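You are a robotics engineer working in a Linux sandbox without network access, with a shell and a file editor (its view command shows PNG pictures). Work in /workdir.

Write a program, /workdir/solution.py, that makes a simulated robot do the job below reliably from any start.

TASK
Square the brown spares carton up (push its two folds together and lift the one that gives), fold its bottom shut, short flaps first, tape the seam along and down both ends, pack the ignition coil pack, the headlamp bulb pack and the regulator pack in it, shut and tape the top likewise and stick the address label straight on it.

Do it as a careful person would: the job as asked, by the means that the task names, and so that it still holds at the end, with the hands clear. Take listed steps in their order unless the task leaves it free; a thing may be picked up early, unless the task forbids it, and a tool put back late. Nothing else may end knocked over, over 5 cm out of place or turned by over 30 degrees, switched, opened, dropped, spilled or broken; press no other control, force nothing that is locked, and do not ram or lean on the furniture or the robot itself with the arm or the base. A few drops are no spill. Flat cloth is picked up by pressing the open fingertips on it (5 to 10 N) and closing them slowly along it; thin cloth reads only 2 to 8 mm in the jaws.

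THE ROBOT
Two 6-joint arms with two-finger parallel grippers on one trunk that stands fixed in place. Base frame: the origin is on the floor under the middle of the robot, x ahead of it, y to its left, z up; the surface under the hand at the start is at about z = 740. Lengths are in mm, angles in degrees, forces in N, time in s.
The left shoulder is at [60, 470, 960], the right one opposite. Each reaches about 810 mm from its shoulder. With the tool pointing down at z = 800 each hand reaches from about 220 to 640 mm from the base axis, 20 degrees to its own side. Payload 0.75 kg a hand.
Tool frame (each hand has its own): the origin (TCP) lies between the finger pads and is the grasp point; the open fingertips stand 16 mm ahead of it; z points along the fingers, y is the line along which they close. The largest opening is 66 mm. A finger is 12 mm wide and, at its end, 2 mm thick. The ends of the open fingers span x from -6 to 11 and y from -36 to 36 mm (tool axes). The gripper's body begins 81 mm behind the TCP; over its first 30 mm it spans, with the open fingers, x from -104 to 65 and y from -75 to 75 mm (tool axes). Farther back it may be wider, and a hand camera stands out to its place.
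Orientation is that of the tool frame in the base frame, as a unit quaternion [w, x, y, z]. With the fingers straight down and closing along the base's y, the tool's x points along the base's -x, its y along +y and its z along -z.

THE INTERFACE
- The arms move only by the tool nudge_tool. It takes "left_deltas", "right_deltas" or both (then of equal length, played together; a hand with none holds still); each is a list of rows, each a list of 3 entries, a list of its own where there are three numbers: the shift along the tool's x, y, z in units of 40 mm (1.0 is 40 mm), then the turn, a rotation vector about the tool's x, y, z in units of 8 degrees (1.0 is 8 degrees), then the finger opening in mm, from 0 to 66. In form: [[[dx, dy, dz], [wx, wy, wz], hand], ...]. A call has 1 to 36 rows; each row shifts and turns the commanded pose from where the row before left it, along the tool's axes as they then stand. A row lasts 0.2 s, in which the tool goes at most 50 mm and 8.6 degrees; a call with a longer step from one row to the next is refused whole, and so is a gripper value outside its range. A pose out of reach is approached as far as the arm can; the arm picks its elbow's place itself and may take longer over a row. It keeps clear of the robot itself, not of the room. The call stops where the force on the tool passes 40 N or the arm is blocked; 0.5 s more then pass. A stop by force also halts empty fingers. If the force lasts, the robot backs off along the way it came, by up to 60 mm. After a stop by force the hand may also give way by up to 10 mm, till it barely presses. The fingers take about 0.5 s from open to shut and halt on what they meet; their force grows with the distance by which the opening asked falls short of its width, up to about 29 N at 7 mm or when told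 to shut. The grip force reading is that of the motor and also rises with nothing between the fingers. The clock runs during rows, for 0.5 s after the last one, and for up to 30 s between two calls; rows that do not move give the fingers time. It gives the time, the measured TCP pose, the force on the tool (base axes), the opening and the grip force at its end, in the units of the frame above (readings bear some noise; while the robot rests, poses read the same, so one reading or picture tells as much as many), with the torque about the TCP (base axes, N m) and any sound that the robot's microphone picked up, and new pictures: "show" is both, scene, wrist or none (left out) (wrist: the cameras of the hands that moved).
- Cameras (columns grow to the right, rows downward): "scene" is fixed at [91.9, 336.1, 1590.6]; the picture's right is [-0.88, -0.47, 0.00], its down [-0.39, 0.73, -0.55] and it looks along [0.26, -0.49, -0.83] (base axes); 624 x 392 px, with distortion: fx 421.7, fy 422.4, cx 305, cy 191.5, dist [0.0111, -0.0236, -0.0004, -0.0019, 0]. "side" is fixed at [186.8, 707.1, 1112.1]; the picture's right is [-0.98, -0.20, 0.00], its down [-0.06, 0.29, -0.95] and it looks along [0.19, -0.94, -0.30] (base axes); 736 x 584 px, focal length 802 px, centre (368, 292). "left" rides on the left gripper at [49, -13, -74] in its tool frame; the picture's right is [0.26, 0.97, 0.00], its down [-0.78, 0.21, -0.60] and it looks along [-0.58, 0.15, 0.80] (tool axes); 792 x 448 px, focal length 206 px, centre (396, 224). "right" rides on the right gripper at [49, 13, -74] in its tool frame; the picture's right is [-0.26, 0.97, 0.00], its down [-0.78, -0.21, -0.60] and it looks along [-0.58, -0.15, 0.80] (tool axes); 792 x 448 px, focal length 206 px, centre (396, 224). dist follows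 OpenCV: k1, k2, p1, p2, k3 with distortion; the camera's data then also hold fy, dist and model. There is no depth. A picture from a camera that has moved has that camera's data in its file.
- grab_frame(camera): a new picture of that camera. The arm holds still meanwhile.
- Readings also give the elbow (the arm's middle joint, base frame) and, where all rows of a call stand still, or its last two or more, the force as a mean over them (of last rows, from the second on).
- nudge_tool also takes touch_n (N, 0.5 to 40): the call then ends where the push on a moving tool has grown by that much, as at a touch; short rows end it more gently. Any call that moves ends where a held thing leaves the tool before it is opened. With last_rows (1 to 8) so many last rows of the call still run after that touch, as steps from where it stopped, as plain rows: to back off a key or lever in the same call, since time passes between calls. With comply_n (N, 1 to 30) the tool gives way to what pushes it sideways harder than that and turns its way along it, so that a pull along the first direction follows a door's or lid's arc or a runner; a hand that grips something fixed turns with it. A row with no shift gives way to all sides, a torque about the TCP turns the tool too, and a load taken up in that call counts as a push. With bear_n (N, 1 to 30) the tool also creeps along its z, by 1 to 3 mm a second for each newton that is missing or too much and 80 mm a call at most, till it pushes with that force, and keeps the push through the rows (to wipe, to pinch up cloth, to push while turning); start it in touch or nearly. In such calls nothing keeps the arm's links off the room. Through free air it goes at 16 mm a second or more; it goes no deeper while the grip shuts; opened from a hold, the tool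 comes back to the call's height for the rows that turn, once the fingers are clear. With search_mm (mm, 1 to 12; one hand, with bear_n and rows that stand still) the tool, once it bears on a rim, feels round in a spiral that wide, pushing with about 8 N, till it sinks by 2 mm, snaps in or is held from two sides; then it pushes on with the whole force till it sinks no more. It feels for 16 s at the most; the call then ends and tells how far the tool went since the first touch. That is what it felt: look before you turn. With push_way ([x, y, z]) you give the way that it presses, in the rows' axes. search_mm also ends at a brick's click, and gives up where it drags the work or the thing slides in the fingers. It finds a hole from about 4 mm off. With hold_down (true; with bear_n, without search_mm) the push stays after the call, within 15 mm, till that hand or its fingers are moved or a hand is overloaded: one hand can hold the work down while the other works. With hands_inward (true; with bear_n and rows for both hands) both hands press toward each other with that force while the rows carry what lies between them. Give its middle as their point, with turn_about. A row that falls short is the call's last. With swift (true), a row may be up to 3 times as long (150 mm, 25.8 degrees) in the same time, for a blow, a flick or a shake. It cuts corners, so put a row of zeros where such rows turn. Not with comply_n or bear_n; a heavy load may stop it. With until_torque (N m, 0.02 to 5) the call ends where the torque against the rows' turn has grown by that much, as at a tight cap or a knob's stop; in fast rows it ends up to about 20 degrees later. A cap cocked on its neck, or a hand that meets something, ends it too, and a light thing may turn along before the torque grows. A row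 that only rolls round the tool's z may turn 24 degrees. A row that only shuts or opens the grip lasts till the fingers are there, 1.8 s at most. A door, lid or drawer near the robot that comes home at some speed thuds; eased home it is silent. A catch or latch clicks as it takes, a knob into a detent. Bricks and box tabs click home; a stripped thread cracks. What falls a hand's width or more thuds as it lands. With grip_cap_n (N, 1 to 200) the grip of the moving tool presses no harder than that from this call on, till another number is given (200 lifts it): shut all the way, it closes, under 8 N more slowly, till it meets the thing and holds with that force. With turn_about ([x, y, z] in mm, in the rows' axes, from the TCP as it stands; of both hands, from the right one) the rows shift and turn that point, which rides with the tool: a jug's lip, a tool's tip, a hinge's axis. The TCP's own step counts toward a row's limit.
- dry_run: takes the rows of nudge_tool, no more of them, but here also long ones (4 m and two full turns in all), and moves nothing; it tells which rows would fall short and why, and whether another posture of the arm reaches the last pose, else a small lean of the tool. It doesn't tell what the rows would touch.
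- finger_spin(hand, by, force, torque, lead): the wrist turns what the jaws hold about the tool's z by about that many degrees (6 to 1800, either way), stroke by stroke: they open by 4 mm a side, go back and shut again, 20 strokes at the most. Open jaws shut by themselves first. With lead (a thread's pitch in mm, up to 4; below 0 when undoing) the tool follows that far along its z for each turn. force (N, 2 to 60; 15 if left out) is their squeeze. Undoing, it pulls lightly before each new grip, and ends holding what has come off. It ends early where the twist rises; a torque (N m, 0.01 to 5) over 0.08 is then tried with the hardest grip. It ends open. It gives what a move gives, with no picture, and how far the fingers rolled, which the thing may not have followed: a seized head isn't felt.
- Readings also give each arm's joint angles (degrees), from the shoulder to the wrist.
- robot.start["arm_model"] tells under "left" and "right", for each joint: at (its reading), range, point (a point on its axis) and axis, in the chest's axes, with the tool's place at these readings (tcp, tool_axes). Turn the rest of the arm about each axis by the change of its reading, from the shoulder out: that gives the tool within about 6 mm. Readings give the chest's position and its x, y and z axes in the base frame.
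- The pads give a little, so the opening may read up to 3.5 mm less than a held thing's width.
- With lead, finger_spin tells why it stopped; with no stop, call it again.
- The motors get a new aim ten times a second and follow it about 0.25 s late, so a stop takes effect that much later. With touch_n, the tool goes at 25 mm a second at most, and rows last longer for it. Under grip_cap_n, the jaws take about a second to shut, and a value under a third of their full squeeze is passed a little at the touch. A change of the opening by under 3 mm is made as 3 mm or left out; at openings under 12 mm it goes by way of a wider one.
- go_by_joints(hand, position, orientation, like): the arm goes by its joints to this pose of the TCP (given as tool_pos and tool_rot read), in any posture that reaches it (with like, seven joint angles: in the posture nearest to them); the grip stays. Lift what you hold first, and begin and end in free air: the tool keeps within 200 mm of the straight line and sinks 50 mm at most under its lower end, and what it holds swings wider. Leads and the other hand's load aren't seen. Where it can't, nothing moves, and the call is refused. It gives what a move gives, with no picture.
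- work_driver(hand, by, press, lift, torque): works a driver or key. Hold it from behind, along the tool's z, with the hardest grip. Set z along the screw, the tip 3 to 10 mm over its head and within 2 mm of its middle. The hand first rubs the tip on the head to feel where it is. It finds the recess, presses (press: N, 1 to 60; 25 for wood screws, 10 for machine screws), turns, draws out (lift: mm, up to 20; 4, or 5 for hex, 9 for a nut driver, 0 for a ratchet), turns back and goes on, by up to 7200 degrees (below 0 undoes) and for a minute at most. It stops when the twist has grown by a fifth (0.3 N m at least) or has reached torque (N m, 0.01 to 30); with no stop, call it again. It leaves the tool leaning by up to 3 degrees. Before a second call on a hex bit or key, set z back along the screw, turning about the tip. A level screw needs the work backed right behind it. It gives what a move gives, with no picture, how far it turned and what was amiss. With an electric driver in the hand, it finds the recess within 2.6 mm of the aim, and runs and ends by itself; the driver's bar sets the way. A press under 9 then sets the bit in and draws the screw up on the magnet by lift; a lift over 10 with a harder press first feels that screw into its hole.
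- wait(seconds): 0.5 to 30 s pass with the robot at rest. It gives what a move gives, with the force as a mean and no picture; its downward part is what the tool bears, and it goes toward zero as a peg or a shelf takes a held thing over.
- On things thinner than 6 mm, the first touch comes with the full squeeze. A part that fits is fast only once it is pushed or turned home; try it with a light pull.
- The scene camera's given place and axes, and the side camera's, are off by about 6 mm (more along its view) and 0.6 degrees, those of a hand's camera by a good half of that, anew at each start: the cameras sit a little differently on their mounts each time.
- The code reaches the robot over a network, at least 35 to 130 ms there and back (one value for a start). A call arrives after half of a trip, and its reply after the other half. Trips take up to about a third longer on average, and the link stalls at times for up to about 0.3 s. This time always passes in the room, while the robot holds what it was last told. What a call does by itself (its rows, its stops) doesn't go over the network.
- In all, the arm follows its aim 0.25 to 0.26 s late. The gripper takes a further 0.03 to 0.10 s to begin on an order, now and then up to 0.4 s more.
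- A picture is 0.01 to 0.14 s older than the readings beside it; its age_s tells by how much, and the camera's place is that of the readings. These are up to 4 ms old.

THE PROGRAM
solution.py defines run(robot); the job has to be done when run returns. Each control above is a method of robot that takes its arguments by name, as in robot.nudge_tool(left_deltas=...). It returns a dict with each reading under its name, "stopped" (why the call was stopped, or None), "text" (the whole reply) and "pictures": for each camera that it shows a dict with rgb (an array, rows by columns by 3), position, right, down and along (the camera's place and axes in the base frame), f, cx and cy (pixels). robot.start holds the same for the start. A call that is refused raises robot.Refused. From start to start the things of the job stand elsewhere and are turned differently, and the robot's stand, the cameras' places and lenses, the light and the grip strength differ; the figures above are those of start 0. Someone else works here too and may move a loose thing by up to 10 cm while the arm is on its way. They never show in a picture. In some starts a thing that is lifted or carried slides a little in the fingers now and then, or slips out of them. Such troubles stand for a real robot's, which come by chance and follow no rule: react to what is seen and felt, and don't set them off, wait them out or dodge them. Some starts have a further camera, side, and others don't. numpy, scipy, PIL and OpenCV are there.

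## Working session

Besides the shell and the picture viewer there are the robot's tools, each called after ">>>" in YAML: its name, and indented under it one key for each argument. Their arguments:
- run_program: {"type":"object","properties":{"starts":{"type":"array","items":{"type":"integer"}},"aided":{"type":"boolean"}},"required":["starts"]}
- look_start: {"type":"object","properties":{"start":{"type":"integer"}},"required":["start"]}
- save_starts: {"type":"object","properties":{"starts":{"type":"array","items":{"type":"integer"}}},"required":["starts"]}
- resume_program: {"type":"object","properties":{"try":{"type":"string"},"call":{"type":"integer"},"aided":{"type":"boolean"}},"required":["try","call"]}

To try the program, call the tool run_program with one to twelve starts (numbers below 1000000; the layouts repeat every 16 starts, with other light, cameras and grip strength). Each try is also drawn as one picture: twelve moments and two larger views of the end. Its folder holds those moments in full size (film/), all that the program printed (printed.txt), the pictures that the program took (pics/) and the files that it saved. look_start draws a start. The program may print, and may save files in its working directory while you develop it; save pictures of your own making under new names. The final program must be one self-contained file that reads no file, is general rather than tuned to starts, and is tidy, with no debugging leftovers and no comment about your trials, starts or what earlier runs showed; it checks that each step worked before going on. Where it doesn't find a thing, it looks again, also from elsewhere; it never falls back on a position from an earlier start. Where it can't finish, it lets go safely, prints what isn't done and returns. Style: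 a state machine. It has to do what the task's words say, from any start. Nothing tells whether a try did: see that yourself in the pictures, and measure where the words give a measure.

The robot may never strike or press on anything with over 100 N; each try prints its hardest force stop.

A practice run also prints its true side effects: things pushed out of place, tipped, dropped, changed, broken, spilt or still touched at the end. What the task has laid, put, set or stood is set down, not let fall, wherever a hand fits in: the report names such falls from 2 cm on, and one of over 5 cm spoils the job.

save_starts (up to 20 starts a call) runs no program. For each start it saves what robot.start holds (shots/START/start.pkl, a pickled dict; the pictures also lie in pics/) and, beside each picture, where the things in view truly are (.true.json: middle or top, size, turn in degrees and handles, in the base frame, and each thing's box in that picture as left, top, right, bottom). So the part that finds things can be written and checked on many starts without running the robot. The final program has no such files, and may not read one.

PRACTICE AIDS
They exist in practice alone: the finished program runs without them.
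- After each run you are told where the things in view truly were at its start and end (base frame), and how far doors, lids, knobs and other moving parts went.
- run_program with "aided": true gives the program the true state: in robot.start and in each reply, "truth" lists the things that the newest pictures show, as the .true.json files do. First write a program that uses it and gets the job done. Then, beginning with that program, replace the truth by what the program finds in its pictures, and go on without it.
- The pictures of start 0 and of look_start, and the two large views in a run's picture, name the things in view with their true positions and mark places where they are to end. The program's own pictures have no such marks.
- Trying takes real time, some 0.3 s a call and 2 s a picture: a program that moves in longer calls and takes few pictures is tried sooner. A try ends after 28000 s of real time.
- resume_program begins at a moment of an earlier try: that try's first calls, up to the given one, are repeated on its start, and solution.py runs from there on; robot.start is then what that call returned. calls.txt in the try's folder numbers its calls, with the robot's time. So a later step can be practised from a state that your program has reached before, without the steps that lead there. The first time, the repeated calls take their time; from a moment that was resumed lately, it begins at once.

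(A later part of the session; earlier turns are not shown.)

```bash
cd /workdir; cat src/see.py
```

```text
TABLE=740.
CARD,BLUE,YELLOW,GREEN,WHITE,GREY,RED,TAPE=range(8)
CORNERS=np.array([[a,b,c] for a in(-1,1) for b in(-1,1) for c in(-1,1)],float)
RIMS=[(i,j) for i in range(8) for j in range(i) if np.abs(CORNERS[i]-CORNERS[j]).sum()==2]
def turn(axis,deg): return rv(unit(axis)*deg)
class Shape:
    """A set of boxes: middles, axes, half sizes and materials."""
    def __init__(s,boxes):
        s.boxes=list(boxes); s.C,s.R,s.H,s.kind=(np.array([b[i] for b in s.boxes]) for i in range(4))
    def __add__(s,o): return Shape(s.boxes+o.boxes)
    def placed(s,p,R): return Shape((p+R@c,R@r,h,k) for c,r,h,k in s.boxes)
    def points(s,box,local): return s.C[box]+np.einsum('nij,nj->ni',s.R[box],local*s.H[box])
    def corners(s): return s.points(np.repeat(np.arange(len(s.C)),8),np.tile(CORNERS,(len(s.C),1)))
    def cast(s,eye,rays):
        """Distance, box and face normal of what each ray meets first (box -1: nothing)."""
        o=np.einsum('bi,bij->bj',eye-s.C,s.R); d=np.einsum('ni,bij->nbj',rays,s.R); d=np.where(np.abs(d)<1e-9,1e-9,d)
        a=(-o-np.sign(d)*s.H)/d; near=a.max(2); far=((-o+np.sign(d)*s.H)/d).min(2)
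        near=np.where((near<far)&(near>0),near,np.inf); box=near.argmin(1); n=np.arange(len(rays)); face=a[n,box].argmax(1)
        return near[n,box],np.where(np.isfinite(near[n,box]),box,-1),-s.R[box,:,face]*np.sign(d[n,box,face])[:,None]
def carton(wall=90,top=(0,0,0,0),bottom=(0,0,0,0)):
    """In its own axes (length, width, toward the top); flaps in the order front, back, left, right."""
    c,s=np.cos(np.radians(wall)),np.sin(np.radians(wall)); d,n=V(c,s,0),V(s,-c,0); out=[]
    for i,(mid,along,inward) in enumerate(((-75*d,X,Y),(75*d,X,-Y),(-110*X,d,n),(110*X,d,-n))):
        half,high,flap,slot=(110,50.5,75,SLOT[0]) if i<2 else (75,47,70,SLOT[1]); mid=mid-1.75*inward
        out.append((mid,np.column_stack([along,inward,Z]),V(half,1.75,high),CARD))
        for up,a in((Z,np.radians(top[i])),(-Z,np.radians(bottom[i]))):
            way=up*np.cos(a)+inward*np.sin(a)
            out.append((mid+up*high+way*flap/2,np.column_stack([along,np.cross(way,along),way]),V(half-slot,1.75,flap/2),CARD))
    return Shape(out)
SLOT=[0,2]
PACKS={BLUE:V(125,45,42),YELLOW:V(85,45,45),GREEN:V(80,50,36)}
def block(size,kind): return Shape([(Z*size[2]/2,np.eye(3),V(*size)/2,kind)])
def disc(at,radius,half,kind,n=8):
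    return Shape((V(*at),rz(np.pi*i/n),V(radius,radius*np.tan(np.pi/2/n),half),kind) for i in range(n))
ROLLER=V(102.5,-58,0); HANDLE=V(-125,-26.4,0)
GUN=(disc((0,0,0),52.6,24,TAPE)+disc((0,0,2),35.8,23,RED)+disc(ROLLER,12.8,24,TAPE,4)
     +Shape([(HANDLE,np.eye(3),V(64,10,14.3),RED),(V(69.2,-20.3,0),rz(np.radians(-63.5)),V(49,.4,24),TAPE)]))
LABEL=block((114,76,.4),WHITE); FEEDER=block((118,120,75),GREY).placed(X*26,np.eye(3)); STAND=block((400,1200,833),GREY)
def lookup(image,uv):
    uv=np.asarray(uv,np.float32)-.5; flat=uv.reshape(-1,2); pad=-len(flat)%500
    flat=np.vstack([flat,np.zeros((pad,2),np.float32)]).reshape(-1,500,2)
    out=cv2.remap(image,flat,None,cv2.INTER_LINEAR,borderMode=cv2.BORDER_CONSTANT,borderValue=np.nan)
    return out.ravel()[:out.size-pad].reshape(uv.shape[:-1])
class View:
    """One picture, with the camera's place and a map for each material."""
    def __init__(s,pic,p,R,levels=None):
        s.p,s.R=p,R; s.f=V(pic['f'],pic.get('fy',pic['f'])); s.c=V(pic['cx'],pic['cy']); s.dist=np.array(pic.get('dist',np.zeros(5)),float)
        s.rgb=pic['rgb']; soft=cv2.GaussianBlur(s.rgb.astype(np.float32),(0,0),.8); r,g,b=np.log(soft+8).transpose(2,0,1)
        s.light=(r+g+b)/3; s.warm=r-b; s.green=g-(r+b)/2; s.size=V(*r.shape[::-1])
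        s.levels=s.table_levels() if levels is None else levels; w,g,light=s.warm-s.levels[0],s.green-s.levels[1],s.light-s.levels[2]
        ramp=lambda x,a,b:np.clip((x-a)/(b-a),0,1).astype(np.float32); plain=ramp(-w,.08,.3)
        s.pure={CARD:ramp(w,.03,.12)*ramp(-w,-.45,-.3),BLUE:ramp(-w,.8,1.3),YELLOW:ramp(w,.3,.9)*ramp(g,.1,.3),GREEN:ramp(g,.15,.35)*ramp(-w,.2,.5),
                RED:ramp(-g,.1,.5)*ramp(w,.1,.4),TAPE:ramp(w,.2,.7)*ramp(-g,-.45,-.3),WHITE:ramp(-w,.08,.22)*ramp(light,-.35,.05)}
        s.maps={**s.pure,CARD:ramp(w,-.03,.2)*1.3*(1-.7*ramp(w,.5,.75))}
        for k in PACKS: s.maps[k]=np.maximum(s.pure[k],np.maximum(plain,ramp(w,.3,.6))*np.clip(cv2.GaussianBlur(s.pure[k],(0,0),5)*6,0,.9))
        s.dark=cv2.dilate(((s.light<4.3)&(w<-.2)&(w>-.75)&(g<.15)).astype(np.float32),np.ones((3,3)))
        s.blurs={}
    def table_levels(s):
        """Warmth, greenness and brightness of the bare table."""
        uv=s.project(np.stack(np.meshgrid(np.arange(270,640,6.),np.arange(-640,380,6.),[TABLE]),-1).reshape(-1,3))
        light,warm,green=(lookup(m,uv) for m in(s.light,cv2.GaussianBlur(s.warm,(0,0),2),s.green))
        lit=light>np.nanpercentile(light,80)-.6; mid=np.percentile(warm[lit],60); lit&=(warm>mid-.2)&(warm<mid+.1)
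        return V(np.percentile(warm[lit],35),np.median(green[lit]),np.median(light[lit]))
    def blurred(s,kind,sigma):
        if (kind,sigma) not in s.blurs: s.blurs[kind,sigma]=cv2.GaussianBlur(s.maps[kind],(0,0),sigma)
        return s.blurs[kind,sigma]
    def project(s,P,p=None,R=None):
        Q=(P-(s.p if p is None else p))@(s.R if R is None else R); z=np.maximum(Q[...,2],5); x,y=Q[...,0]/z,Q[...,1]/z
        if s.dist.any():
            k1,k2,p1,p2,k3=s.dist; r=np.minimum(x*x+y*y,1.2); k=1+r*(k1+r*(k2+r*k3))
            x,y=x*k+2*p1*x*y+p2*(r+2*x*x),y*k+p1*(r+2*y*y)+2*p2*x*y
        return np.stack([x,y],-1)*s.f+s.c
    def rays(s,uv):
        K=np.array([[s.f[0],0,s.c[0]],[0,s.f[1],s.c[1]],[0,0,1]]); xy=cv2.undistortPoints(np.asarray(uv,float).reshape(-1,1,2),K,s.dist)[:,0]
        d=np.c_[xy,np.ones(len(xy))]@s.R.T; return d/np.linalg.norm(d,axis=1)[:,None]
    def onto(s,uv,z):
        d=s.rays(uv); return s.p+d*((z-s.p[2])/d[:,2])[:,None]
    def outline(s,shape,spacing=5):
        """Points on the edges that the picture should show; normals point out of the material."""
        box,local,step=[],[],[]
        for b in range(len(shape.C)):
            uv=s.project(shape.points(np.full(8,b),CORNERS))
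            for i,j in RIMS:
                n=min(int(np.linalg.norm(uv[i]-uv[j])/spacing),40); t=(np.arange(n)[:,None]+.5)/max(n,1)
                box+=[b]*n; local+=list(CORNERS[i]*(1-t)+CORNERS[j]*t); step+=[(CORNERS[j]-CORNERS[i])*.002]*n
        box,local,step=np.array(box,int),np.reshape(local,(-1,3)),np.reshape(step,(-1,3)); P=shape.points(box,local); uv=s.project(P)
        keep=((uv>4)&(uv<s.size-4)).all(1)&((P-s.p)@s.R[:,2]>30)
        if not keep.any(): return None
        box,local,step,P,uv=box[keep],local[keep],step[keep],P[keep],uv[keep]
        t=s.project(shape.points(box,local+step))-uv; n=t[:,::-1]*[1,-1]/np.linalg.norm(t,axis=1)[:,None]
        far=np.linalg.norm(P-s.p,axis=1); seen=shape.cast(s.p,(P-s.p)/far[:,None])[0]>far-1
        hit={k:shape.cast(s.p,s.rays(uv+n*k)) for k in(-2.5,-.15,.15,2.5)}
        mine={k:(h[1]>=0)&(shape.kind[h[1]]==shape.kind[box]) for k,h in hit.items()}
        rim=(mine[-.15]!=mine[.15])&(mine[-2.5]==mine[-.15])&(mine[2.5]==mine[.15])
        a,b=hit[-2.5],hit[2.5]; crease=mine[-2.5]&mine[2.5]&mine[.15]&mine[-.15]&(((a[2]*b[2]).sum(1)<.75)|(np.abs(np.nan_to_num(a[0],posinf=0)-np.nan_to_num(b[0],posinf=0))>40))
        n[mine[.15]&rim]*=-1; keep=seen&(rim|crease)
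        return dict(box=box[keep],local=local[keep],uv=uv[keep],n=n[keep],rim=rim[keep],kind=shape.kind[box[keep]])
    def find(s,o,reach):
        """Where each of those points lies in the picture, and how clear its edge is."""
        k=np.arange(-reach-1,reach+1.1,.5); t=o['n'][:,::-1]*[1,-1]
        uv=o['uv'][:,None,None]+o['n'][:,None,None]*k[:,None,None]+t[:,None,None]*np.arange(-2,3)[:,None]
        slope=lambda m,i:(lambda v:v[:,:-4]-v[:,4:])(lookup(m,uv[i]).mean(2)); r=np.zeros((len(t),len(k)-4))
        for kind in set(o['kind']):
            i=(o['kind']==kind)&o['rim']
            if i.any(): r[i]=np.maximum(slope(s.maps[kind],i),0)+np.clip(-slope(s.light,i),0,1)*.8
        i=~o['rim']
        if i.any(): r[i]=np.minimum(np.abs(slope(s.light,i))*2.5,2)*.6
        k=k[2:-2]; r=np.nan_to_num(r); j=np.clip((r*np.exp(-.5*(k/reach)**2)).argmax(1),1,len(k)-2); n=np.arange(len(t))
        j=np.clip(j+np.stack([r[n,j-1],r[n,j],r[n,j+1]]).argmax(0)-1,1,len(k)-2)
        a,b,c=r[n,j-1],r[n,j],r[n,j+1]; at=k[j]+np.clip(.25*(a-c)/np.minimum(a-2*b+c,-1e-6),-.5,.5)
        uv=o['uv']+o['n']*at[:,None]; clear=np.clip((b-.15)/.3,0,1)*((b>=a)&(b>=c))
        inside,outside=(np.nan_to_num(lookup(s.dark,uv+o['n']*k),nan=1)>.3 for k in(-3,3))
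        o['open']=~inside&~(outside&((np.abs(at)>1.6)|(clear<.5))); return uv,clear*~inside*np.where(outside,.5,1)
def solve(misfit,x,spread,mean=None,soft=.7):
    """Robust Gauss-Newton; misfit gives weights and pixel distances, spread is the prior's width."""
    x=np.array(x,float); mean=x.copy() if mean is None else mean; w,r0=misfit(x); P=np.diag(1/np.square(spread))
    J=np.column_stack([(misfit(x+d)[1]-r0)/d.sum() for d in np.diag(spread)*1e-3]); d=np.zeros(len(x))
    for k in(4,2,1.4,1,1,1):
        u=w/(1+((r0+J@d)/(soft*k))**2); H=J.T@(J*u[:,None])+P; d=-np.linalg.solve(H,J.T@(u*r0)+P@(x-mean))
    return x+d,H,r0+J@d
def measure(view,shape,reach):
    o=view.outline(shape)
    if o is not None and len(o['uv']): o['at'],o['clear']=view.find(o,reach); return o
def offsets(view,o,shape,*camera): return ((view.project(shape.points(o['box'],o['local']),*camera)-o['at'])*o['n']).sum(1)
def fit(views,make,x,spread,reaches=(6,4,3)):
    """Settle a model's parameters on the edges, each camera giving a little; gives them, their uncertainty and the share of edges that agree."""
    n=len(x); x=mean=np.r_[x,np.zeros(6*len(views))]; spread=np.r_[spread,np.tile(WOBBLE,len(views))]; views=[copy.copy(v) for v in views]; mounts=[(v.p,v.R) for v in views]
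    def camera(i,x): return mounts[i][0]+x[n+6*i:][:3],mounts[i][1]@rv(x[n+6*i+3:][:3])
    for reach in reaches:
        shape=make(x[:n])
        for i,v in enumerate(views): v.p,v.R=camera(i,x)
        found={i:o for i,v in enumerate(views) if (o:=measure(v,shape,reach))}
        if not found: return x[:n],spread[:n],0.
        w=np.concatenate([o['clear'] for o in found.values()])
        def misfit(y):
            m=shape if (y[:n]==x[:n]).all() else make(y[:n]); return w*.5,np.concatenate([offsets(views[i],o,m,*camera(i,y)) for i,o in found.items()])
        x,H,r=solve(misfit,x,spread,mean,max(.7,reach/4))
    return x[:n],np.sqrt(np.diag(np.linalg.inv(H)))[:n],(w*(np.abs(r)<1.6)).sum()/max(sum(o['open'].sum() for o in found.values()),len(w)*.4)
WOBBLE=V(1,1,1,.2,.2,.2)
def contrast(view,shape,o,uv,margin):
    """How much more of the material lies just inside the outline than just outside, for each set of pixels."""
    total=0
    for kind in set(o['kind'][o['rim']]):
        i=o['rim']&(o['kind']==kind); m=view.blurred(kind,margin/2); n=o['n'][i]*margin
        total=total+np.nan_to_num(lookup(m,uv[:,i]-n)-lookup(m,uv[:,i]+n)).sum(1)
    return total+np.zeros(len(uv))
def search(views,make,x,span,step,swing,turn_step):
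    """Try places and turns around x (whose first entries are x, y and yaw) and give the best."""
    g=np.arange(-(span//step),span//step+1)*step; shifts=np.stack(np.meshgrid(g,g,[0.]),-1).reshape(-1,3); best=(-1e9,x)
    for yaw in np.arange(-(swing//turn_step),swing//turn_step+1)*turn_step:
        y=np.array(x,float); y[2]+=yaw; shape=make(y); score=np.zeros(len(shifts))
        for view in views:
            o=view.outline(shape,7)
            if o is None or not o['rim'].any(): continue
            P=shape.points(o['box'],o['local']); margin=np.clip(step*view.f[0]/norm(P.mean(0)-view.p),2.5,8)
            score+=contrast(view,shape,o,view.project(P+shifts[:,None]),round(margin))/len(P)**.5
        y[:2]+=shifts[score.argmax(),:2]
        if score.max()>best[0]: best=(score.max(),y)
    return best[1]
def upright(shape,z): return lambda x:shape.placed(V(x[0],x[1],z),rz(np.radians(x[2])))
FLAT=carton(2).placed(V(0,0,6.1),np.column_stack([X,Z,-Y]))
THINGS={'flat':upright(FLAT,TABLE),'gun':upright(GUN,TABLE+29),'label':upright(LABEL,TABLE+75),**{k:upright(block(v,k),TABLE+9) for k,v in PACKS.items()}}
def lying(x):
    """The carton on its front wall: that wall's middle, yaw and the angle of the end walls."""
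    u=heading(x[2]); a=np.radians(x[3])
    return carton(x[3]).placed(V(x[0],x[1],TABLE+3.5)+75*(u*np.cos(a)+Z*np.sin(a)),np.column_stack([u,Z,np.cross(u,Z)]))
def patch(view,kind,size,z,area):
    """Middles of the places on the level z where a patch of that size best shows the material."""
    xs,ys=np.arange(area[0],area[1],3.),np.arange(area[2],area[3],3.); P=np.stack(np.meshgrid(xs,ys,[z]),-1)[:,:,0]
    m=np.nan_to_num(lookup(view.pure[kind],view.project(P))); m=cv2.GaussianBlur(m,(0,0),size/9)-cv2.GaussianBlur(m,(0,0),size/3)
    return P[np.unravel_index(m.argmax(),m.shape)]
def spot(view,name,near=None):
    """Find a thing that lies on the table: x, y, yaw and the share of its edges that agree."""
    make=THINGS[name]; area=(230,720,-760,420) if near is None else (near[0]-150,near[0]+150,near[1]-150,near[1]+150)
    if name=='flat':
        x=search([view],make,V(*patch(view,CARD,250,TABLE+8,(300,600,-450,50))[:2],-90),120,12,45,5); x=search([view],make,x,16,4,5,2.5)
    elif name=='gun':
        x=search([view],make,V(*patch(view,RED,70,TABLE+54,area)[:2],0),150,10,60,6); x=search([view],make,x,12,4,6,3)
    elif name=='label':
        x=search([view],make,V(*patch(view,WHITE,90,TABLE+75,(420,680,20,320))[:2],0),36,4,60,5)
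    else:
        x=search([view],make,V(*patch(view,name,60,TABLE+40,(250,560,-200,400) if near is None else area)[:2],0),32,4,90,7.5)
    x,_,share=fit([view],make,x,(8,8,6),(5,3,3)); return x,share
def nearest_turn(M): u,_,w=np.linalg.svd(M); return u@w
TIP_CORNERS=np.array([[8,-33.7,16],[8,33.7,16]])
class Rig:
    """What is known of the cameras' mounts and the joints' zeros: the scene camera, then for each arm six joints and its camera."""
    SPREAD=np.r_[[7]*3,[.6]*3,np.tile([1,1,1,3,1.5,2,3.5,2.5,4.5,.35,.35,.35],2)]
    def __init__(s): s.fix=np.zeros(30); s.levels={}
    def zeros(s,hand,fix=None): return (s.fix if fix is None else fix)[6 if hand=='left' else 18:][:12]
    def mount(s,hand,fix=None):
        a=s.zeros(hand,fix); return CAMP[hand]+a[6:9],nearest_turn(CAMA[hand])@rv(a[9:])
    def camera(s,name,base,fix=None):
        if name=='scene': a=s.fix if fix is None else fix; return base[0]+a[:3],base[1]@rv(a[3:6])
        p,R=fk(name,base+s.zeros(name,fix)[:6]); c,C=s.mount(name,fix); return p+R@c,R@C
    def view(s,name,pic,joints=None):
        base=joints if name!='scene' else (V(*pic['position']),nearest_turn(np.column_stack([pic['right'],pic['down'],pic['along']])))
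        v=View(pic,*s.camera(name,base),s.levels.get(name)); v.name,v.base=name,base; return v
    def fingertips(s,hand,views):
        """The two fingertips' corners in a hand's pictures: the fingers alone are dark in all of them."""
        bright=np.max([v.rgb.mean(2).astype(np.float32) for v in views],0); out=[]
        for side,guess in zip((-1,1),views[0].project(TIP_CORNERS,*s.mount(hand))):
            x,y=(guess-32).astype(int); w=cv2.resize(bright[y:y+64,x:x+64],None,fx=4,fy=4,interpolation=cv2.INTER_CUBIC)
            part=cv2.connectedComponents((w<np.mean(np.percentile(w,(8,80)))).astype(np.uint8))[1]; root=part[150:,0 if side<0 else -1]
            if not root.any(): return None
            xy=np.argwhere(part==np.bincount(root[root>0]).argmax())[:,::-1]; k=xy@V(-side*.7,-1)
            out.append((xy[k>k.max()-1.5].mean(0)+.5)/4+[x,y])
        return np.array(out)
    def aim(s,view,shape):
        """Turn one hand picture's camera onto the things; true if enough of their edges agree."""
        o=view.outline(shape,8)
        if o is None or o['rim'].sum()<15: return False
        g=np.arange(-9,9.1,1.2); turns=np.stack(np.meshgrid(g,g,g),-1).reshape(-1,3); p,R=view.p,view.R
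        Q=(shape.points(o['box'],o['local'])-p)@R@Rot.from_rotvec(turns,degrees=True).as_matrix()
        x=np.r_[0,0,0,turns[contrast(view,shape,o,view.project(Q,O,np.eye(3)),5).argmax()]]
        for reach in(11,8,5,3):
            view.p,view.R=p+x[:3],R@rv(x[3:]); o=measure(view,shape,reach)
            if o is None: return False
            x,_,r=solve(lambda x:(o['clear'],offsets(view,o,shape,p+x[:3],R@rv(x[3:]))),x,V(10,10,10,4,4,4),np.zeros(6),max(.7,reach/4))
        view.p,view.R=p+x[:3],R@rv(x[3:]); return (o['clear']*(np.abs(r)<1.6)).sum()>max(25,.4*o['open'].sum())
    def calibrate(s,views,places):
        """Fit cameras, joint zeros and the things' places to all pictures at once."""
        names=list(places); tips={}
        def shape(x): return sum((THINGS[n](x[30+3*i:]) for i,n in enumerate(names[1:],1)),THINGS[names[0]](x[30:]))
        x=np.r_[s.fix,np.ravel([places[n] for n in names])]; mean=np.r_[np.zeros(30),x[30:]]; spread=np.r_[s.SPREAD,np.tile([25,25,5],len(names))]
        for hand in SIDE:
            own=[v for v in views if v.name==hand]
            if own and (t:=s.fingertips(hand,own)) is not None: tips[hand]=(own[0],t)
        used=[v for v in views if v.name=='scene' or s.aim(v,shape(x))]
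        for turn,reach in enumerate((3,6,4,3,3)):
            found=[(v,o) for v in used if (o:=measure(v,shape(x),reach))]
            w=np.concatenate([o['clear']*(.5 if v.name=='scene' else .2) for v,o in found]+[np.ones(4)]*len(tips))
            def misfit(x):
                m=shape(x)
                return w,np.concatenate([offsets(v,o,m,*s.camera(v.name,v.base,x)) for v,o in found]+[(v.project(TIP_CORNERS,*s.mount(h,x))-t).ravel() for h,(v,t) in tips.items()])
            for soft in((8,2) if turn==0 else(max(.8,reach/4),)): x,H,r=solve(misfit,x,spread,mean,soft)
            s.fix=x[:30]; used=views
            for v in views: v.p,v.R=s.camera(v.name,v.base)
        shares=[]
        for v,o in found: shares.append((v.name,(o['clear']*(np.abs(r[:len(o['uv'])])<1.6)).sum()/max(o['open'].sum(),30))); r=r[len(o['uv']):]
        return {n:x[30+3*i:33+3*i] for i,n in enumerate(names)},shares
```

```bash
cd /workdir; cat src/arms.py
```

```text
class Trouble(Exception):
    """A step did not go as planned."""
class Dropped(Trouble):
    """A held thing left the fingers."""
STIFF=V(105,265,220,45,45,12)
PLAY=V(.33,.55,.5,.3,.2,.35); SAG=V(0,.15,.15,0,0,0)
BODY=[(x,y,z) for y in range(-75,76,25) for x,z in((-19,-81),(19,-81),(-30,-108),(30,-108))]+[(x,y,z) for y in(-24,0,24) for x,z in(
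      (56,-68),(63,-80),(-104,-105),(-85,-98),(-66,-108),(-106,-128),(34,-160),(-34,-160),(35,-230),(-35,-230))]
FINGER=np.array([(2+side*wide,thick,z) for side in(-1,0,1) for wide,thick,z in((8,2,16),(14,12,-5),(21,21,-25),(27,25,-40),(26,25,-53),(25,25,-67))])
def hull(p,R,gap=66):
    """Points on the outside of a hand."""
    finger=FINGER+Y*gap/2; return p+np.vstack([BODY,finger,finger*[1,-1,1]])@R.T
def clearance(shape,poses):
    """Least distance between the hand, at any of the waypoints, and the shape."""
    points=np.vstack([hull(*w[:3]) for w in poses])
    return (np.abs(np.einsum('nbi,bij->nbj',points[:,None]-shape.C,shape.R))-shape.H).max(2).min()
def lowest(p,R): return hull(p,R)[:,2].min()
def tilted(d,tilt,roll=180):
    """Tool axes that point down, tilted toward d; at roll 180 the camera is underneath."""
    t=np.radians(tilt); return frame(unit(d)*np.sin(t)-Z*np.cos(t),unit(d)*np.cos(t)+Z*np.sin(t))@rz(np.radians(roll))
def tip(p,R): return p-R[:,2]*16,R
def blend(A,B,k): return A@rv(logR(A.T@B)*k)
def slack(hand,poses,flip=False):
    """Least room to a joint limit along a list of poses, in degrees; below zero if out of reach."""
    q=ik(hand,*poses[0][:2],flip); least=margin(q)
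    for w in poses[1:]:
        if q is None: break
        n=ikn(hand,*w[:2],q); least=min(least,margin(n) if n is None or np.abs(n-q).max()<70 else -50); q=n
    return least
class Arms:
    """Moves both arms along waypoints (place, axes, opening, push), making up for joint zeros, friction and softness."""
    def __init__(s,robot,rig):
        s.robot,s.rig,s.now=robot,rig,robot.start
        s.gap={h:66 for h in SIDE}; s.load={h:(0,O) for h in SIDE}; s.below={h:O[None] for h in SIDE}; s.cmd,s.goal,s.way,s.push,s.trust={},{},{},{},{}
        s.reset()
    def reset(s):
        for h in SIDE: s.cmd[h],s.goal[h],s.way[h],s.push[h],s.trust[h]=s.reading(h),s.pose(h),np.zeros(6),np.zeros(6),1.
    def reading(s,h): return V(*s.now[h+'_tool_pos']),q2R(s.now[h+'_tool_rot'])
    def raw(s,h):
        q=np.delete(s.now[h+'_joint angles'],2); n=ikn(h,*s.reading(h),q); return q if n is None else n
    def joints(s,h): return s.raw(h)+s.rig.zeros(h)[:6]
    def pose(s,h): return fk(h,s.joints(h))
    def error(s,h): return s.pose(h)[0]-s.goal[h][0]
    def opening(s,h): return s.now[h+'_finger_gap']
    def carry(s,h,weight=0,outline=O[None]):
        """Note what the hand holds: its weight and points on its outside, in the tool frame."""
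        s.load[h]=weight,outline.mean(0); s.below[h]=outline
    def bend(s,h,q,push):
        weight,at=s.load[h]; total=push+np.r_[Z*weight,np.cross(fk(h,q)[1]@at/1000,Z*weight)]
        return np.degrees(jac(h,q).T@total/STIFF) if total.any() else 0
    def felt(s,h):
        """The force that the hand exerts, from how far its joints trail their command."""
        q=s.raw(h); aim=ikn(h,*s.cmd[h],q)
        if aim is None: return O
        return np.linalg.lstsq(jac(h,q)[:3].T/STIFF[:,None],np.radians(aim+SAG-PLAY*s.way[h]-q-s.bend(h,q,np.zeros(6))),rcond=None)[0]
    def commands(s,h,path):
        q=s.joints(h); way=s.way[h]; out=[]
        for w in path:
            n=ikn(h,w[0],w[1],q)
            if margin(n)<0: raise Trouble(f'the {h} hand cannot reach {np.round(w[0])}')
            way=np.clip(way+(n-q)/.15,-1,1); q=n; push=w[3] if len(w)>3 else s.push[h]
            out.append(fk(h,q-s.rig.zeros(h)[:6]+PLAY*way-SAG+s.bend(h,q,push))+(w[2] if len(w)>2 else None,way,push))
        return out
    def send(s,**rows):
        s.now=s.robot.nudge_tool(**rows); why=s.now['stopped']
        if why:
            if 'left the tool' in why:
                for h in SIDE:
                    if h+'_deltas' in rows: s.cmd[h],s.goal[h],s.way[h],s.push[h]=s.reading(h),s.pose(h),np.zeros(6),np.zeros(6)
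                raise Dropped(why)
            s.reset(); raise Trouble(why)
    def play(s,paths,free=SIDE):
        """Run dense paths together; hands named in free touch nothing, so what error they end with is corrected."""
        n=max(map(len,paths.values())); paths={h:v+[v[-1]]*(n-len(v)) for h,v in paths.items()}
        aims={h:s.commands(h,v) for h,v in paths.items()}
        for i in range(0,n,36):
            rows={}
            for h,v in aims.items():
                p,R=s.cmd[h]; rows[h+'_deltas']=[]
                for w in v[i:i+36]:
                    if w[2] is not None: s.gap[h]=w[2]
                    d=capped(R.T@(w[0]-p),49); r=capped(logR(R.T@w[1]),8.5)
                    rows[h+'_deltas'].append([(d/40).tolist(),(r/8).tolist(),float(s.gap[h])]); p,R=p+R@d,R@rv(r)
                s.cmd[h],s.way[h],s.push[h],s.goal[h]=(p,R),w[3],w[4],paths[h][min(i+35,n-1)][:2]
            s.send(**rows)
        for h in paths:
            if h in free:
                p,R=s.pose(h); g=s.trust[h]; s.trust[h]=max(.35,g*.6)
                s.cmd[h]=(s.cmd[h][0]+g*capped(p-s.goal[h][0],12),rv(g*capped(logR(R@s.goal[h][1].T),3))@s.cmd[h][1])
    def line(s,h,points,step=30,turn=6,start=None):
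        """Dense straight path through waypoints; an entry left out or None stays as it is."""
        p0,R0=start or s.goal[h]; f0=s.push[h]; out=[]
        for w in points:
            p1,R1,gap,f1=(tuple(w)+(None,)*3)[:4]
            p1=p0 if p1 is None else p1; R1=R0 if R1 is None else R1; f1=f0 if f1 is None else np.r_[f1,np.zeros(6-len(f1))]
            r=logR(R0.T@R1); n=max(1,int(np.ceil(max(norm(p1-p0)/step,norm(r)/turn,norm(f1-f0)/1.5))))
            out+=[(p0+(p1-p0)*i/n,R0@rv(r*i/n),gap,f0+(f1-f0)*i/n) for i in range(1,n+1)]; p0,R0,f0=p1,R1,f1
        return out
    def arc(s,h,p,R,flip=False,start=None):
        """Path on which every joint turns evenly."""
        q0=ikn(h,*(start or s.goal[h]),s.joints(h)); q1=ik(h,p,R,flip)
        if q0 is None or margin(q1)<0: raise Trouble(f'the {h} hand cannot reach {np.round(p)}')
        n=max(2,int(np.abs(q1-q0).max()/10))
        while True:
            w=[fk(h,q0+(q1-q0)*i/n) for i in range(n+1)]
            if all(norm(a[0]-b[0])<38 and norm(logR(a[1].T@b[1]))<7 for a,b in zip(w,w[1:])): return w[1:]
            n+=1+n//8
    def over(s,h,p,R,floor,gap=None,flip=False):
        """Path to a pose that keeps the whole hand above the height floor on the way."""
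        up=lambda p,R:(p+Z*max(0,floor-min(lowest(p,R),(p+s.below[h]@R.T)[:,2].min())),R); first=up(*s.goal[h])
        return s.line(h,[first+(None,O)]+[up(*w)+(gap,) for w in s.arc(h,*up(p,R),flip,first)]+[(p,R,gap)],40,7.5)
    def path(s,h,points,step=30,turn=6,free=SIDE): s.play({h:s.line(h,points,step,turn)},free)
    def both(s,left,right,step=30,turn=6,free=SIDE): s.play({'left':s.line('left',left,step,turn),'right':s.line('right',right,step,turn)},free)
    def shift(s,h,d,step=30,free=SIDE): s.path(h,[(s.goal[h][0]+d,)],step,free=free)
    def grip(s,h,gap,cap=None,rows=1):
        s.gap[h]=gap; s.send(**{h+'_deltas':[[[0,0,0],[0,0,0],float(gap)]]*rows},**({'grip_cap_n':cap} if cap else {}))
```

```bash
cd /workdir; cat src/j1.py src/j2.py src/j3.py
```

```text
SURVEY={'left':((300,70,910,0,45,200),(430,140,920,-70,20,220),(390,0,920,-30,30,150),(440,20,910,-110,50,150),(380,260,980,-90,50,120)),
        'right':((310,-300,960,-20,35,150),(300,-310,950,50,50,210),(430,-480,910,100,30,210),(440,-440,930,110,0,130),(400,-520,940,80,50,110))}
PARKS=[V(a,-42,128,0,75,0) for a in(0,-35,35,-70,70)]+[V(a,10,90,0,5,0) for a in(-35,70)]
def hidden_share(hand,q,eye,points):
    """The share of the points that the arm hides from the eye."""
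    p,R,elbow,wrist=fk(hand,q,True); k=np.linspace(0,1,7)[:,None]; rays=points-eye; rays/=norm(rays,axis=1)[:,None]
    balls=np.vstack([a+(b-a)*k for a,b in((shoulder(hand),elbow),(elbow,wrist),(wrist,p))])
    return (norm(np.cross(rays[:,None],balls-eye),axis=2)<np.r_[[45]*15,60,95,100,85,55,40]).any(1).mean()
def vantage(hand,target,far=270,tilt=40,swing=0):
    """A pose from which the hand's camera sees the target just ahead of the fingers."""
    R=tilted(rz(np.radians(swing))@((target-shoulder(hand))*[1,1,0]),tilt)
    for more in range(0,200,20):
        p=target-R@(CAMP[hand]+(far+more)*V(-.17,0,.98))
        if margin(ik(hand,p,R))>12: break
    return p,R
class Looking:
    """Finding things with the cameras."""
    def view(s,name):
        pic=s.robot.grab_frame(camera=name)['pictures'][name]
        return s.rig.view(name,pic,None if name=='scene' else s.arms.raw(name))
    def park(s,floor):
        """Take both arms out of the scene camera's way."""
        eye=V(*s.robot.start['pictures']['scene']['position']) if s.eye is None else s.eye; s.eye=eye
        area=np.stack(np.meshgrid(np.arange(280,620,40.),np.arange(-620,320,40.),[760]),-1).reshape(-1,3)
        s.arms.play({h:s.arms.over(h,*fk(h,min(PARKS,key=lambda q:round(hidden_share(h,q,eye,area)*25))),floor,66) for h in SIDE})
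    def locate(s,what,make,guesses,spread,cameras,target=None,floor=None,least=.4,wide=(110,7,36,6)):
        """Fit a model near one of the guesses; failing that search widely, then look again from elsewhere."""
        for swing in(None,0,25):
            if swing is not None:
                if target is None: break
                s.arms.play({h:s.arms.over(h,*vantage(h,target,swing=swing*SIDE[h]),floor) for h in SIDE if h in cameras})
            views=[s.view(c) for c in cameras]; best=lambda starts:max((fit(views,make,search(views,make,x,15,3,6,3),spread,(8,6,4,3)) for x in starts),key=lambda f:f[2])
            found=best(guesses)
            if found[2]<least+.12:
                other=best([search(views,make,x,*wide) for x in guesses])
                if other[2]>found[2]+.05: found=other
            print('   found',s.robot.n,np.round(found[0],1).tolist(),np.round(found[1][:2],1),round(found[2],2))
            if found[2]>=least and found[1][:2].max()<3: return found[0]
        raise Trouble(f'the {what} is not to be seen')
    def survey(s):
        """Look over the table from several places; find the things and calibrate cameras and joints on them."""
        s.rig.fix=np.zeros(30); s.rig.levels={}; s.arms.reset(); s.park(900); scene=s.view('scene'); views=[scene]
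        for poses in zip(*SURVEY.values()):
            s.arms.play({h:s.arms.over(h,V(*w[:3]),tilted(heading(w[3]),*w[4:]),860) for h,w in zip(SURVEY,poses)})
            views+=[s.view(h) for h in SIDE]
        s.rig.levels={c:np.median([v.levels for v in views if v.name==c],0) for c in('scene',*SIDE)}
        seen={n:spot(scene,n) for n in THINGS}; places={n:x for n,(x,share) in seen.items() if share>.45}
        if len(places)<3: raise Trouble('too few things are in sight')
        for _ in range(2):
            s.places,shares=s.rig.calibrate(views,places); places=dict(s.places)
            if len(places)==len(THINGS): break
            for n in set(THINGS)-set(places):
                x,_,share=max((fit(views,THINGS[n],spot(v,n)[0],(8,8,6)) for v in views[::1+(n=='flat')]),key=lambda f:f[2]*(f[1][:2].max()<2))
                if share<.35: raise Trouble(f'the {n} is not to be seen')
                places[n]=x
        s.arms.reset(); s.home=dict(s.places)
        if min(np.median([a for n,a in shares if n==c]) for c in('scene',*SIDE))<.35: raise Trouble('the pictures do not agree')
        return 'draw_near'

def left_at_fold(p,u,lean,push=None,tilt=24):
    """Waypoint at which the shut left fingertips are at p, facing along u and leaning toward the robot."""
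    R=tilted(u,tilt,90)@rv(Y*-lean); return p-R@V(lean*.3,0,16),R,0,push
def right_at_fold(p,u,push=None,tilt=17):
    """Waypoint at which the inner edge of the open right hand's outer fingertip is at p, facing against u."""
    R=tilted(-u,tilt,-90); return p-R@V(0,33*np.sign(R[:,1]@u),16)-Z*min(tilt*1.15,0),R,66,push
def opening_path(left,right,u,slide,lean,force,angles):
    """Both hands' waypoints while the right fold rises; the left fold slides to keep that hand off the packs."""
    out=[],[]
    for a in angles:
        t=np.radians(a); shift=u*np.interp(a,(25,75),(0,slide)); near=left+shift; far=right+shift+u*150*(np.cos(t)-1)+Z*(150*np.sin(t)-5)
        push=capped(far-near,min(force,norm(far-near)/(52*np.sin(t))))
        out[0].append(left_at_fold(near,u,lean,push*[1,1,0]-Z,np.interp(a,(40,80),(24,43)))); out[1].append(right_at_fold(far,u,-push))
    return out
def folds(x,aside=0):
    u=heading(x[2]); c=V(x[0],x[1],TABLE); return c-u*185+np.cross(u,Z)*aside,c+u*185,u
def squaring_plan(x,things):
    """The room that the hands have for squaring a flat carton at x, and the slide, lean and offset that give it."""
    plans=[(-50,0,0,0)]
    for lean,aside in((0,0),(20,0),(30,33)):
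        left,right,u=folds(x,aside); first=[left_at_fold(left-u*10+Z*2,u,lean),right_at_fold(right+u*15+Z*2,u)]
        for slide in range(70,-1,-10):
            path=opening_path(left+u*8,right,u,slide,lean,9,range(25,96,10))[0]
            if slack('left',path)>4:
                plans.append((min(10,clearance(things,first+path)),slide,lean,aside)); break
    return max(plans,key=lambda plan:plan[0])
def upending_path(c,u,goal_x,tilt=15):
    """Poses of a hand that pinches the upper wall at its near crease and rolls the tube onto its far end."""
    h=np.cross(Z,u); edge=V(c[0],c[1],TABLE)+h*126; grip=Z*155.3-h*178; out=[]
    for k in np.linspace(0,1,20):
        T=rv(-u*90*k); t=np.radians(tilt*np.interp(k,(.7,1),(1,0)))
        out.append(tip(edge+h*(goal_x-78.5-edge[0])*min(1,k*2.2)+Z*4*np.sin(np.pi*k)+T@grip,T@frame(h*np.cos(t)-Z*np.sin(t),u)))
    return out
class Erecting:
    """From the flat carton to a tube that stands bottom up."""
    def obstacles(s): return sum((THINGS[k](s.places[k]) for k in(*PACKS,'gun')),STAND+upright(FEEDER,TABLE)(s.places['label']))
    def find_flat(s):
        s.places['flat']=x=s.locate('carton',THINGS['flat'],[s.places['flat']],(8,8,5),('scene',*SIDE),V(*s.places['flat'][:2],TABLE),880); return x
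    def draw_near(s):
        """Draw the flat carton to the nearest place where both hands have room and reach to square it."""
        x=s.places['flat']; things=s.obstacles(); best=(-99,x)
        if x[0]<445 and squaring_plan(x,things)[0]>=7: return 'square'
        for goal in sorted((V(a,x[1]+b,x[2]) for a in range(365,440,10) for b in range(-110,111,10)),key=lambda g:norm(g-x)):
            room=squaring_plan(goal,things)[0]
            if room>7: room=np.mean([squaring_plan(goal+d,things)[0] for d in(X*6,-X*6,Y*6,-Y*6)])
            if room>best[0]: best=room,goal
            if room>9: break
        goal=best[1]; print('goal',goal,best[0])
        def press(x,up,push=O): return tip(V(x[0],x[1],TABLE+9+up),tilted(heading(x[2]+90),0))+(66,push)
        s.arms.play({'left':s.arms.over('left',*vantage('left',V(*x[:2],TABLE),400),880),'right':s.arms.over('right',*press(x,110)[:2],850,66)})
        seen=s.find_flat()
        if norm(seen[:2]-x[:2])>25: return 'draw_near'
        way=unit((goal-seen)*[1,1,0]); goal[2]=seen[2]; end=goal+way*min(8,norm(goal-seen)*.1)
        s.arms.path('right',[press(seen,15)]); s.arms.path('right',[press(seen,0,-Z*9)],4,free=())
        s.arms.path('right',[press(seen,0,way*3-Z*9),press(end,0),press(end,0,-Z*4),press(end,10),press(end,110)],10,3,free=()); s.tell()
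        s.places['flat']=goal; return 'square'
    def square(s):
        """Push the two folds together, lift the right one, and bend the creases far enough for the tube to stay square."""
        A=s.arms; x=s.places['flat']; things=s.obstacles(); _,slide,lean,aside=squaring_plan(x,things); left,right,u=folds(x,aside)
        L=lambda p,push=O:left_at_fold(p,u,lean,push); R=lambda p,push=O:right_at_fold(p,u,push)
        A.play({'left':A.over('left',*L(left-u*20+Z*130)[:2],850,66),'right':A.over('right',*R(right+u*15+Z*130)[:2],850,66)})
        seen=s.find_flat(); room,slide,lean,aside=squaring_plan(seen,things); left,right,u=folds(seen,aside); print('plan',room,slide,lean,aside)
        if norm(seen[:2]-x[:2])>25 or room<1: return 'draw_near'
        left-=u*10; right+=u*15
        A.grip('left',0); A.both([L(left+Z*60)],[R(right+Z*60)]); A.both([L(left+Z*14)],[R(right+Z*14)],15)
        A.both([L(left+Z*2,-Z*5)],[R(right+Z*2,-Z*5)],3,free=()); s.tell()
        if max(A.error(h)[2] for h in SIDE)>5: raise Trouble('the fingertips do not get down beside the folds')
        left+=Z*(A.error('left')[2]+3)+u*10; right+=Z*(A.error('right')[2]+10.5)-u*15
        A.both([L(left-u*10),L(left),L(left,u*6)],[R(right+u*15),R(right),R(right,-u*6)],3,free=()); s.tell()
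        span=lambda:norm(A.goal['right'][0]-R(O)[0]+A.error('right')-left-A.error('left')); flat=span(); raised=right-u*14+Z*58
        if flat<355: raise Trouble('the fingertips missed a fold')
        for force in(14,17,20,23,26):
            A.both([L(left,u*force-Z)],[R(raised,-unit(raised-left)*force)],4,free=()); print('gave',force,flat,flat-span())
            if flat-span()>5: break
        if not 5<flat-span()<30: raise Trouble('the carton does not give')
        s.tell()
        A.both(*opening_path(left,right,u,slide,lean,force,np.linspace(28,93,28)),free=()); s.tell()
        hinge=right-Z*5+u*(slide-150); c=hinge-u*110
        def bend(a,share):
            t=np.radians(a); p=hinge+150*(u*np.cos(t)+Z*np.sin(t)); tilt=np.interp(a,(94,108,120),(17,1,-10)) if share==1 else -10
            return right_at_fold(p+Z*(tilt<1)*2,u,unit(hinge-u*(50+(a-94)*1.8)-p)*9*share,tilt)
        A.both([(None,None,None,O)],[bend(94,1)],free=()); p=A.goal['left'][0]
        A.path('left',[(p-u*6+Z*12,),(p-u*60+Z*160,),vantage('left',c+Z*75,400)+(66,)],free=()); s.tell()
        A.path('right',[bend(a,1) for a in np.linspace(94,137,18)],free=()); s.tell()
        A.path('right',[bend(a,.3) for a in np.linspace(137,92,14)]+[right_at_fold(hinge+u*20+Z*up,u,O,-10) for up in(165,230)],free=()); s.tell()
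        s.places['tube']=V(c[0],c[1],seen[2],83); return 'upend'
    def find_tube(s):
        x=s.places['tube']; s.places['tube']=x=s.locate('carton',lying,[x],(8,8,5,8),('scene',*SIDE),V(x[0],x[1],820),930); return x
    def upend(s):
        """Pinch the upper wall through its near flap and roll the tube onto its far end, so that the bottom is up."""
        A=s.arms; h='right'; middle=lambda x:lying(x).C[3]
        x=s.places['tube']; p,R=upending_path(middle(x),heading(x[2]),400)[0]
        A.play({h:A.over(h,p-R[:,2]*120+Z*110,R,930,66)}); seen=s.find_tube()
        if norm(seen[:2]-x[:2])>25: return 'upend'
        u=heading(seen[2]); away=np.cross(Z,u); c=middle(seen); path=upending_path(c,u,400); p,R=path[0]
        A.path(h,[(p-R[:,2]*110,R,50)]); A.path(h,[(p-away*100+Z*6,)]); A.path(h,[(p,)],15); A.grip(h,0,20); s.tell()
        if not 1.5<A.opening(h)<8: raise Trouble('the wall is not in the fingers')
        A.play({h:path},()); A.path(h,[(A.pose(h)[0]+Z*2,)],free=()); s.tell()
        c=A.pose(h)[0]-away*76.8; s.places['box']=V(c[0],c[1],seen[2],seen[3],0,0,0,0); return 'place_box'


HEIGHT={'bottom':866.,'top':792.3}
def standing(end):
    """Maker of the carton with that end up: x, y, yaw, the walls' angle and the four upper flaps' angles."""
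    return lambda x:carton(x[3],x[4:8],[0 if end=='bottom' else 90]*4).placed(V(x[0],x[1],HEIGHT[end]),rz(np.radians(x[2])))
def flap_point(angle,radius,off):
    """Inward and upward from its crease: a point just outside a flap; and the way into its face."""
    t=np.radians(angle); return radius*np.sin(t)-off*np.cos(t),radius*np.cos(t)+off*np.sin(t),V(np.cos(t),-np.sin(t))
class Rim:
    """The upper end of the standing carton; along runs to its far right end, across to its far left side."""
    def __init__(s,x,end):
        s.c=V(x[0],x[1],HEIGHT[end]+50.5); s.yaw=x[2]; s.along=heading(x[2]); s.across=np.cross(Z,s.along); s.askew=np.sign(90-x[3])*(end=='bottom')
    def at(s,along,across,up): return s.c+s.along*along+s.across*across+Z*up
    def on_short(s,hand,inward,up,way=(0,0)):
        """On a carton that is askew, one finger passes outside the sharp corner and keeps it from folding up."""
        d=s.along*SIDE[hand]; aside=-SIDE[hand]*s.askew*np.interp(inward,(-18,-5),(55,47))
        return tip(s.at(0,aside,up-3.5)+d*(inward-111.7),tilted(d,*((55,180) if hand=='left' else (30,0))))+(66,d*way[0]+Z*way[1])
    def fold_short(s,hand):
        points=[flap_point(a,50,5) for a in np.linspace(0,88,14)]
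        return [s.on_short(hand,i,u,way*min(4,1+k*.3)) for k,(i,u,way) in enumerate(points)]
    def astride(s,end,up,gap=46,clear=1,push=0):
        """The right hand astride an end wall: its inner finger on the short flap, its outer one that far clear of the wall."""
        return tip(s.at(end*(113.5+clear-gap/2),10,up-3.5),tilted(s.across,8))+(gap,-Z*push)
    def on_long(s,hand,inward,up,way=(0,0)):
        d=-s.across*SIDE[hand]; p=s.at(0,0,up)+d*(inward-76.8)
        if hand=='right': return tip(p,tilted(d,28))+(66,d*way[0]+Z*way[1])
        R=tilted(heading(s.yaw-32),56); return tip(p-R[:,1]*33*np.sign(R[:,1]@d),R)+(66,d*way[0]+Z*way[1])
    def fold_long(s,hand):
        angles=np.linspace(0,92,16); points=[flap_point(a,57,5+a/18) for a in angles]
        return [s.on_long(hand,i,u,way*np.interp(a,(0,12),(1,6))) for a,(i,u,way) in zip(angles,points)]
    def on_both(s,angle,push=0,up=0):
        """The left hand with one finger on each long flap, near their end."""
        inward,high,_=flap_point(angle,60,3.5); return tip(s.at(-80,0,high+up+4),tilted(s.along,45))+(min(66,2*(76.8-inward)),-Z*push)
    def beside_seam(s,up,push=0):
        """The left hand on the far flap, clear of the tape."""
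        return tip(s.at(-20,52,up+11),tilted(heading(s.yaw-45),55))+(0,-Z*push)
class Folding:
    """Shutting the flaps of the end that is up."""
    def work_place(s):
        """Where both hands reach the carton all round, clear of the board."""
        x=V(*WORK,80,0,0,0,0); board=np.vstack([THINGS[k](p).points(np.zeros(8,int),CORNERS) for k,p in s.home.items() if k in PACKS])
        while x[1]>-260 and (np.abs((board-Rim(x,'top').c)@rz(np.radians(x[2])))[:,:2]-(113.5,78.5)).max(1).min()<26: x[:2]-=(2,5)
        return x
    def place_box(s):
        """Slide and turn the tube, still pinched, to the place of work."""
        A=s.arms; x=s.places['box']; goal=s.work_place(); p,R=A.goal['right']; p=p+R[:,2]*16; c=V(x[0],x[1],p[2]); path=[]
        for k in np.linspace(0,1,14)[1:]:
            T=rz(np.radians(goal[2]-x[2])*k); path.append(tip(c+V(*(goal-x)[:2],0)*k+T@(p-c),T@R))
        A.path('right',path,free=()); A.grip('right',30,200); A.path('right',[(A.goal['right'][0]+Z*110,)],20)
        s.places['box']=goal; s.end='bottom'; return 'short_flaps'
    def find_box(s,flaps=1.,walls=None,cameras=('scene',*SIDE)):
        x=s.places['box']; top=HEIGHT[s.end]+50
        s.places['box']=x=s.locate('carton',standing(s.end),[np.r_[x[:3],wall,x[4:]] for wall in walls or x[3:4]],(8,8,5,4,*[flaps]*4),cameras,V(x[0],x[1],top),top+100); return Rim(x,s.end)
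    def short_flaps(s):
        """Fold both short flaps at once, so that the two pushes cancel."""
        A=s.arms; rim=Rim(s.places['box'],s.end); old=rim.c
        A.play({h:A.over(h,*rim.on_short(h,-50,115)[:2],rim.c[2]+92,66) for h in SIDE}); rim=s.find_box(3,(74,82,90)); s.tell()
        if norm(rim.c-old)>25: return 'short_flaps'
        A.both(*[[rim.on_short(h,-36,50)] for h in SIDE]); A.both(*[[rim.on_short(h,-20,50)] for h in SIDE])
        A.both(*[[rim.on_short(h,-12,50)]+rim.fold_short(h)[:4] for h in SIDE],5,free=()); s.tell('s0',('scene','side'))
        A.both(*[rim.fold_short(h)[4:] for h in SIDE],free=()); s.tell('sh',('scene','side'))
        A.both(*[[rim.on_short(h,*flap_point(a,50,5)[:2]) for a in(70,45)]+[rim.on_short(h,-10,75),rim.on_short(h,-50,115)] for h in SIDE],15,free=())
        s.places['box'][6:]=48; return 'crease_short'
    def crease_short(s):
        """Pinch each short flap against its wall, so that it springs back only to level."""
        A=s.arms; h='right'; rim=s.find_box(6,(82,90)); s.tell()
        A.play({'left':A.over('left',*vantage('left',rim.c,430),rim.c[2]+100)})
        for end in(1,-1):
            A.play({h:A.over(h,*rim.astride(end,90,46,9)[:2],rim.c[2]+85,46)}); A.path(h,[rim.astride(end,45,46,9)])
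            A.path(h,[rim.astride(end,-6,46,9,3),rim.astride(end,-16,46,2,3),rim.astride(end,-34,46,1,3)],6,free=()); s.tell()
            try: A.path(h,[rim.astride(end,-34,gap,1,1) for gap in range(41,10,-5)],free=())
            except Dropped: pass
            s.tell(); A.grip(h,0,20); s.tell(f'd{end}',('scene','side'))
            try: A.path(h,[rim.astride(end,-34,gap,1,1) for gap in range(16,47,5)],free=())
            except Dropped: pass
            s.tell()
            A.path(h,[rim.astride(end,-6,46,3),rim.astride(end,95,46,9)],12,free=()); s.tell()
        s.places['box'][6:]=86; return 'long_flaps'
    def long_flaps(s):
        """Fold both long flaps at once; they spring back to a tent."""
        A=s.arms; rim=Rim(s.places['box'],s.end)
        A.play({h:A.over(h,*rim.on_long(h,-35,115)[:2],rim.c[2]+92,66) for h in SIDE}); rim=s.find_box(4); s.tell()
        A.both(*[[rim.on_long(h,-25,57)] for h in SIDE]); A.both(*[rim.fold_long(h) for h in SIDE],free=()); s.tell('lo',('scene','side'))
        A.both(*[[rim.on_long(h,*flap_point(a,57,8)[:2]) for a in(70,45)]+[rim.on_long(h,5,80),rim.on_long(h,-35,115)] for h in SIDE],15,free=())
        s.places['box'][4:6]=48; rim=s.find_box(8); s.tell(); return 'take_gun'
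WORK=V(375,-165,-45)
```

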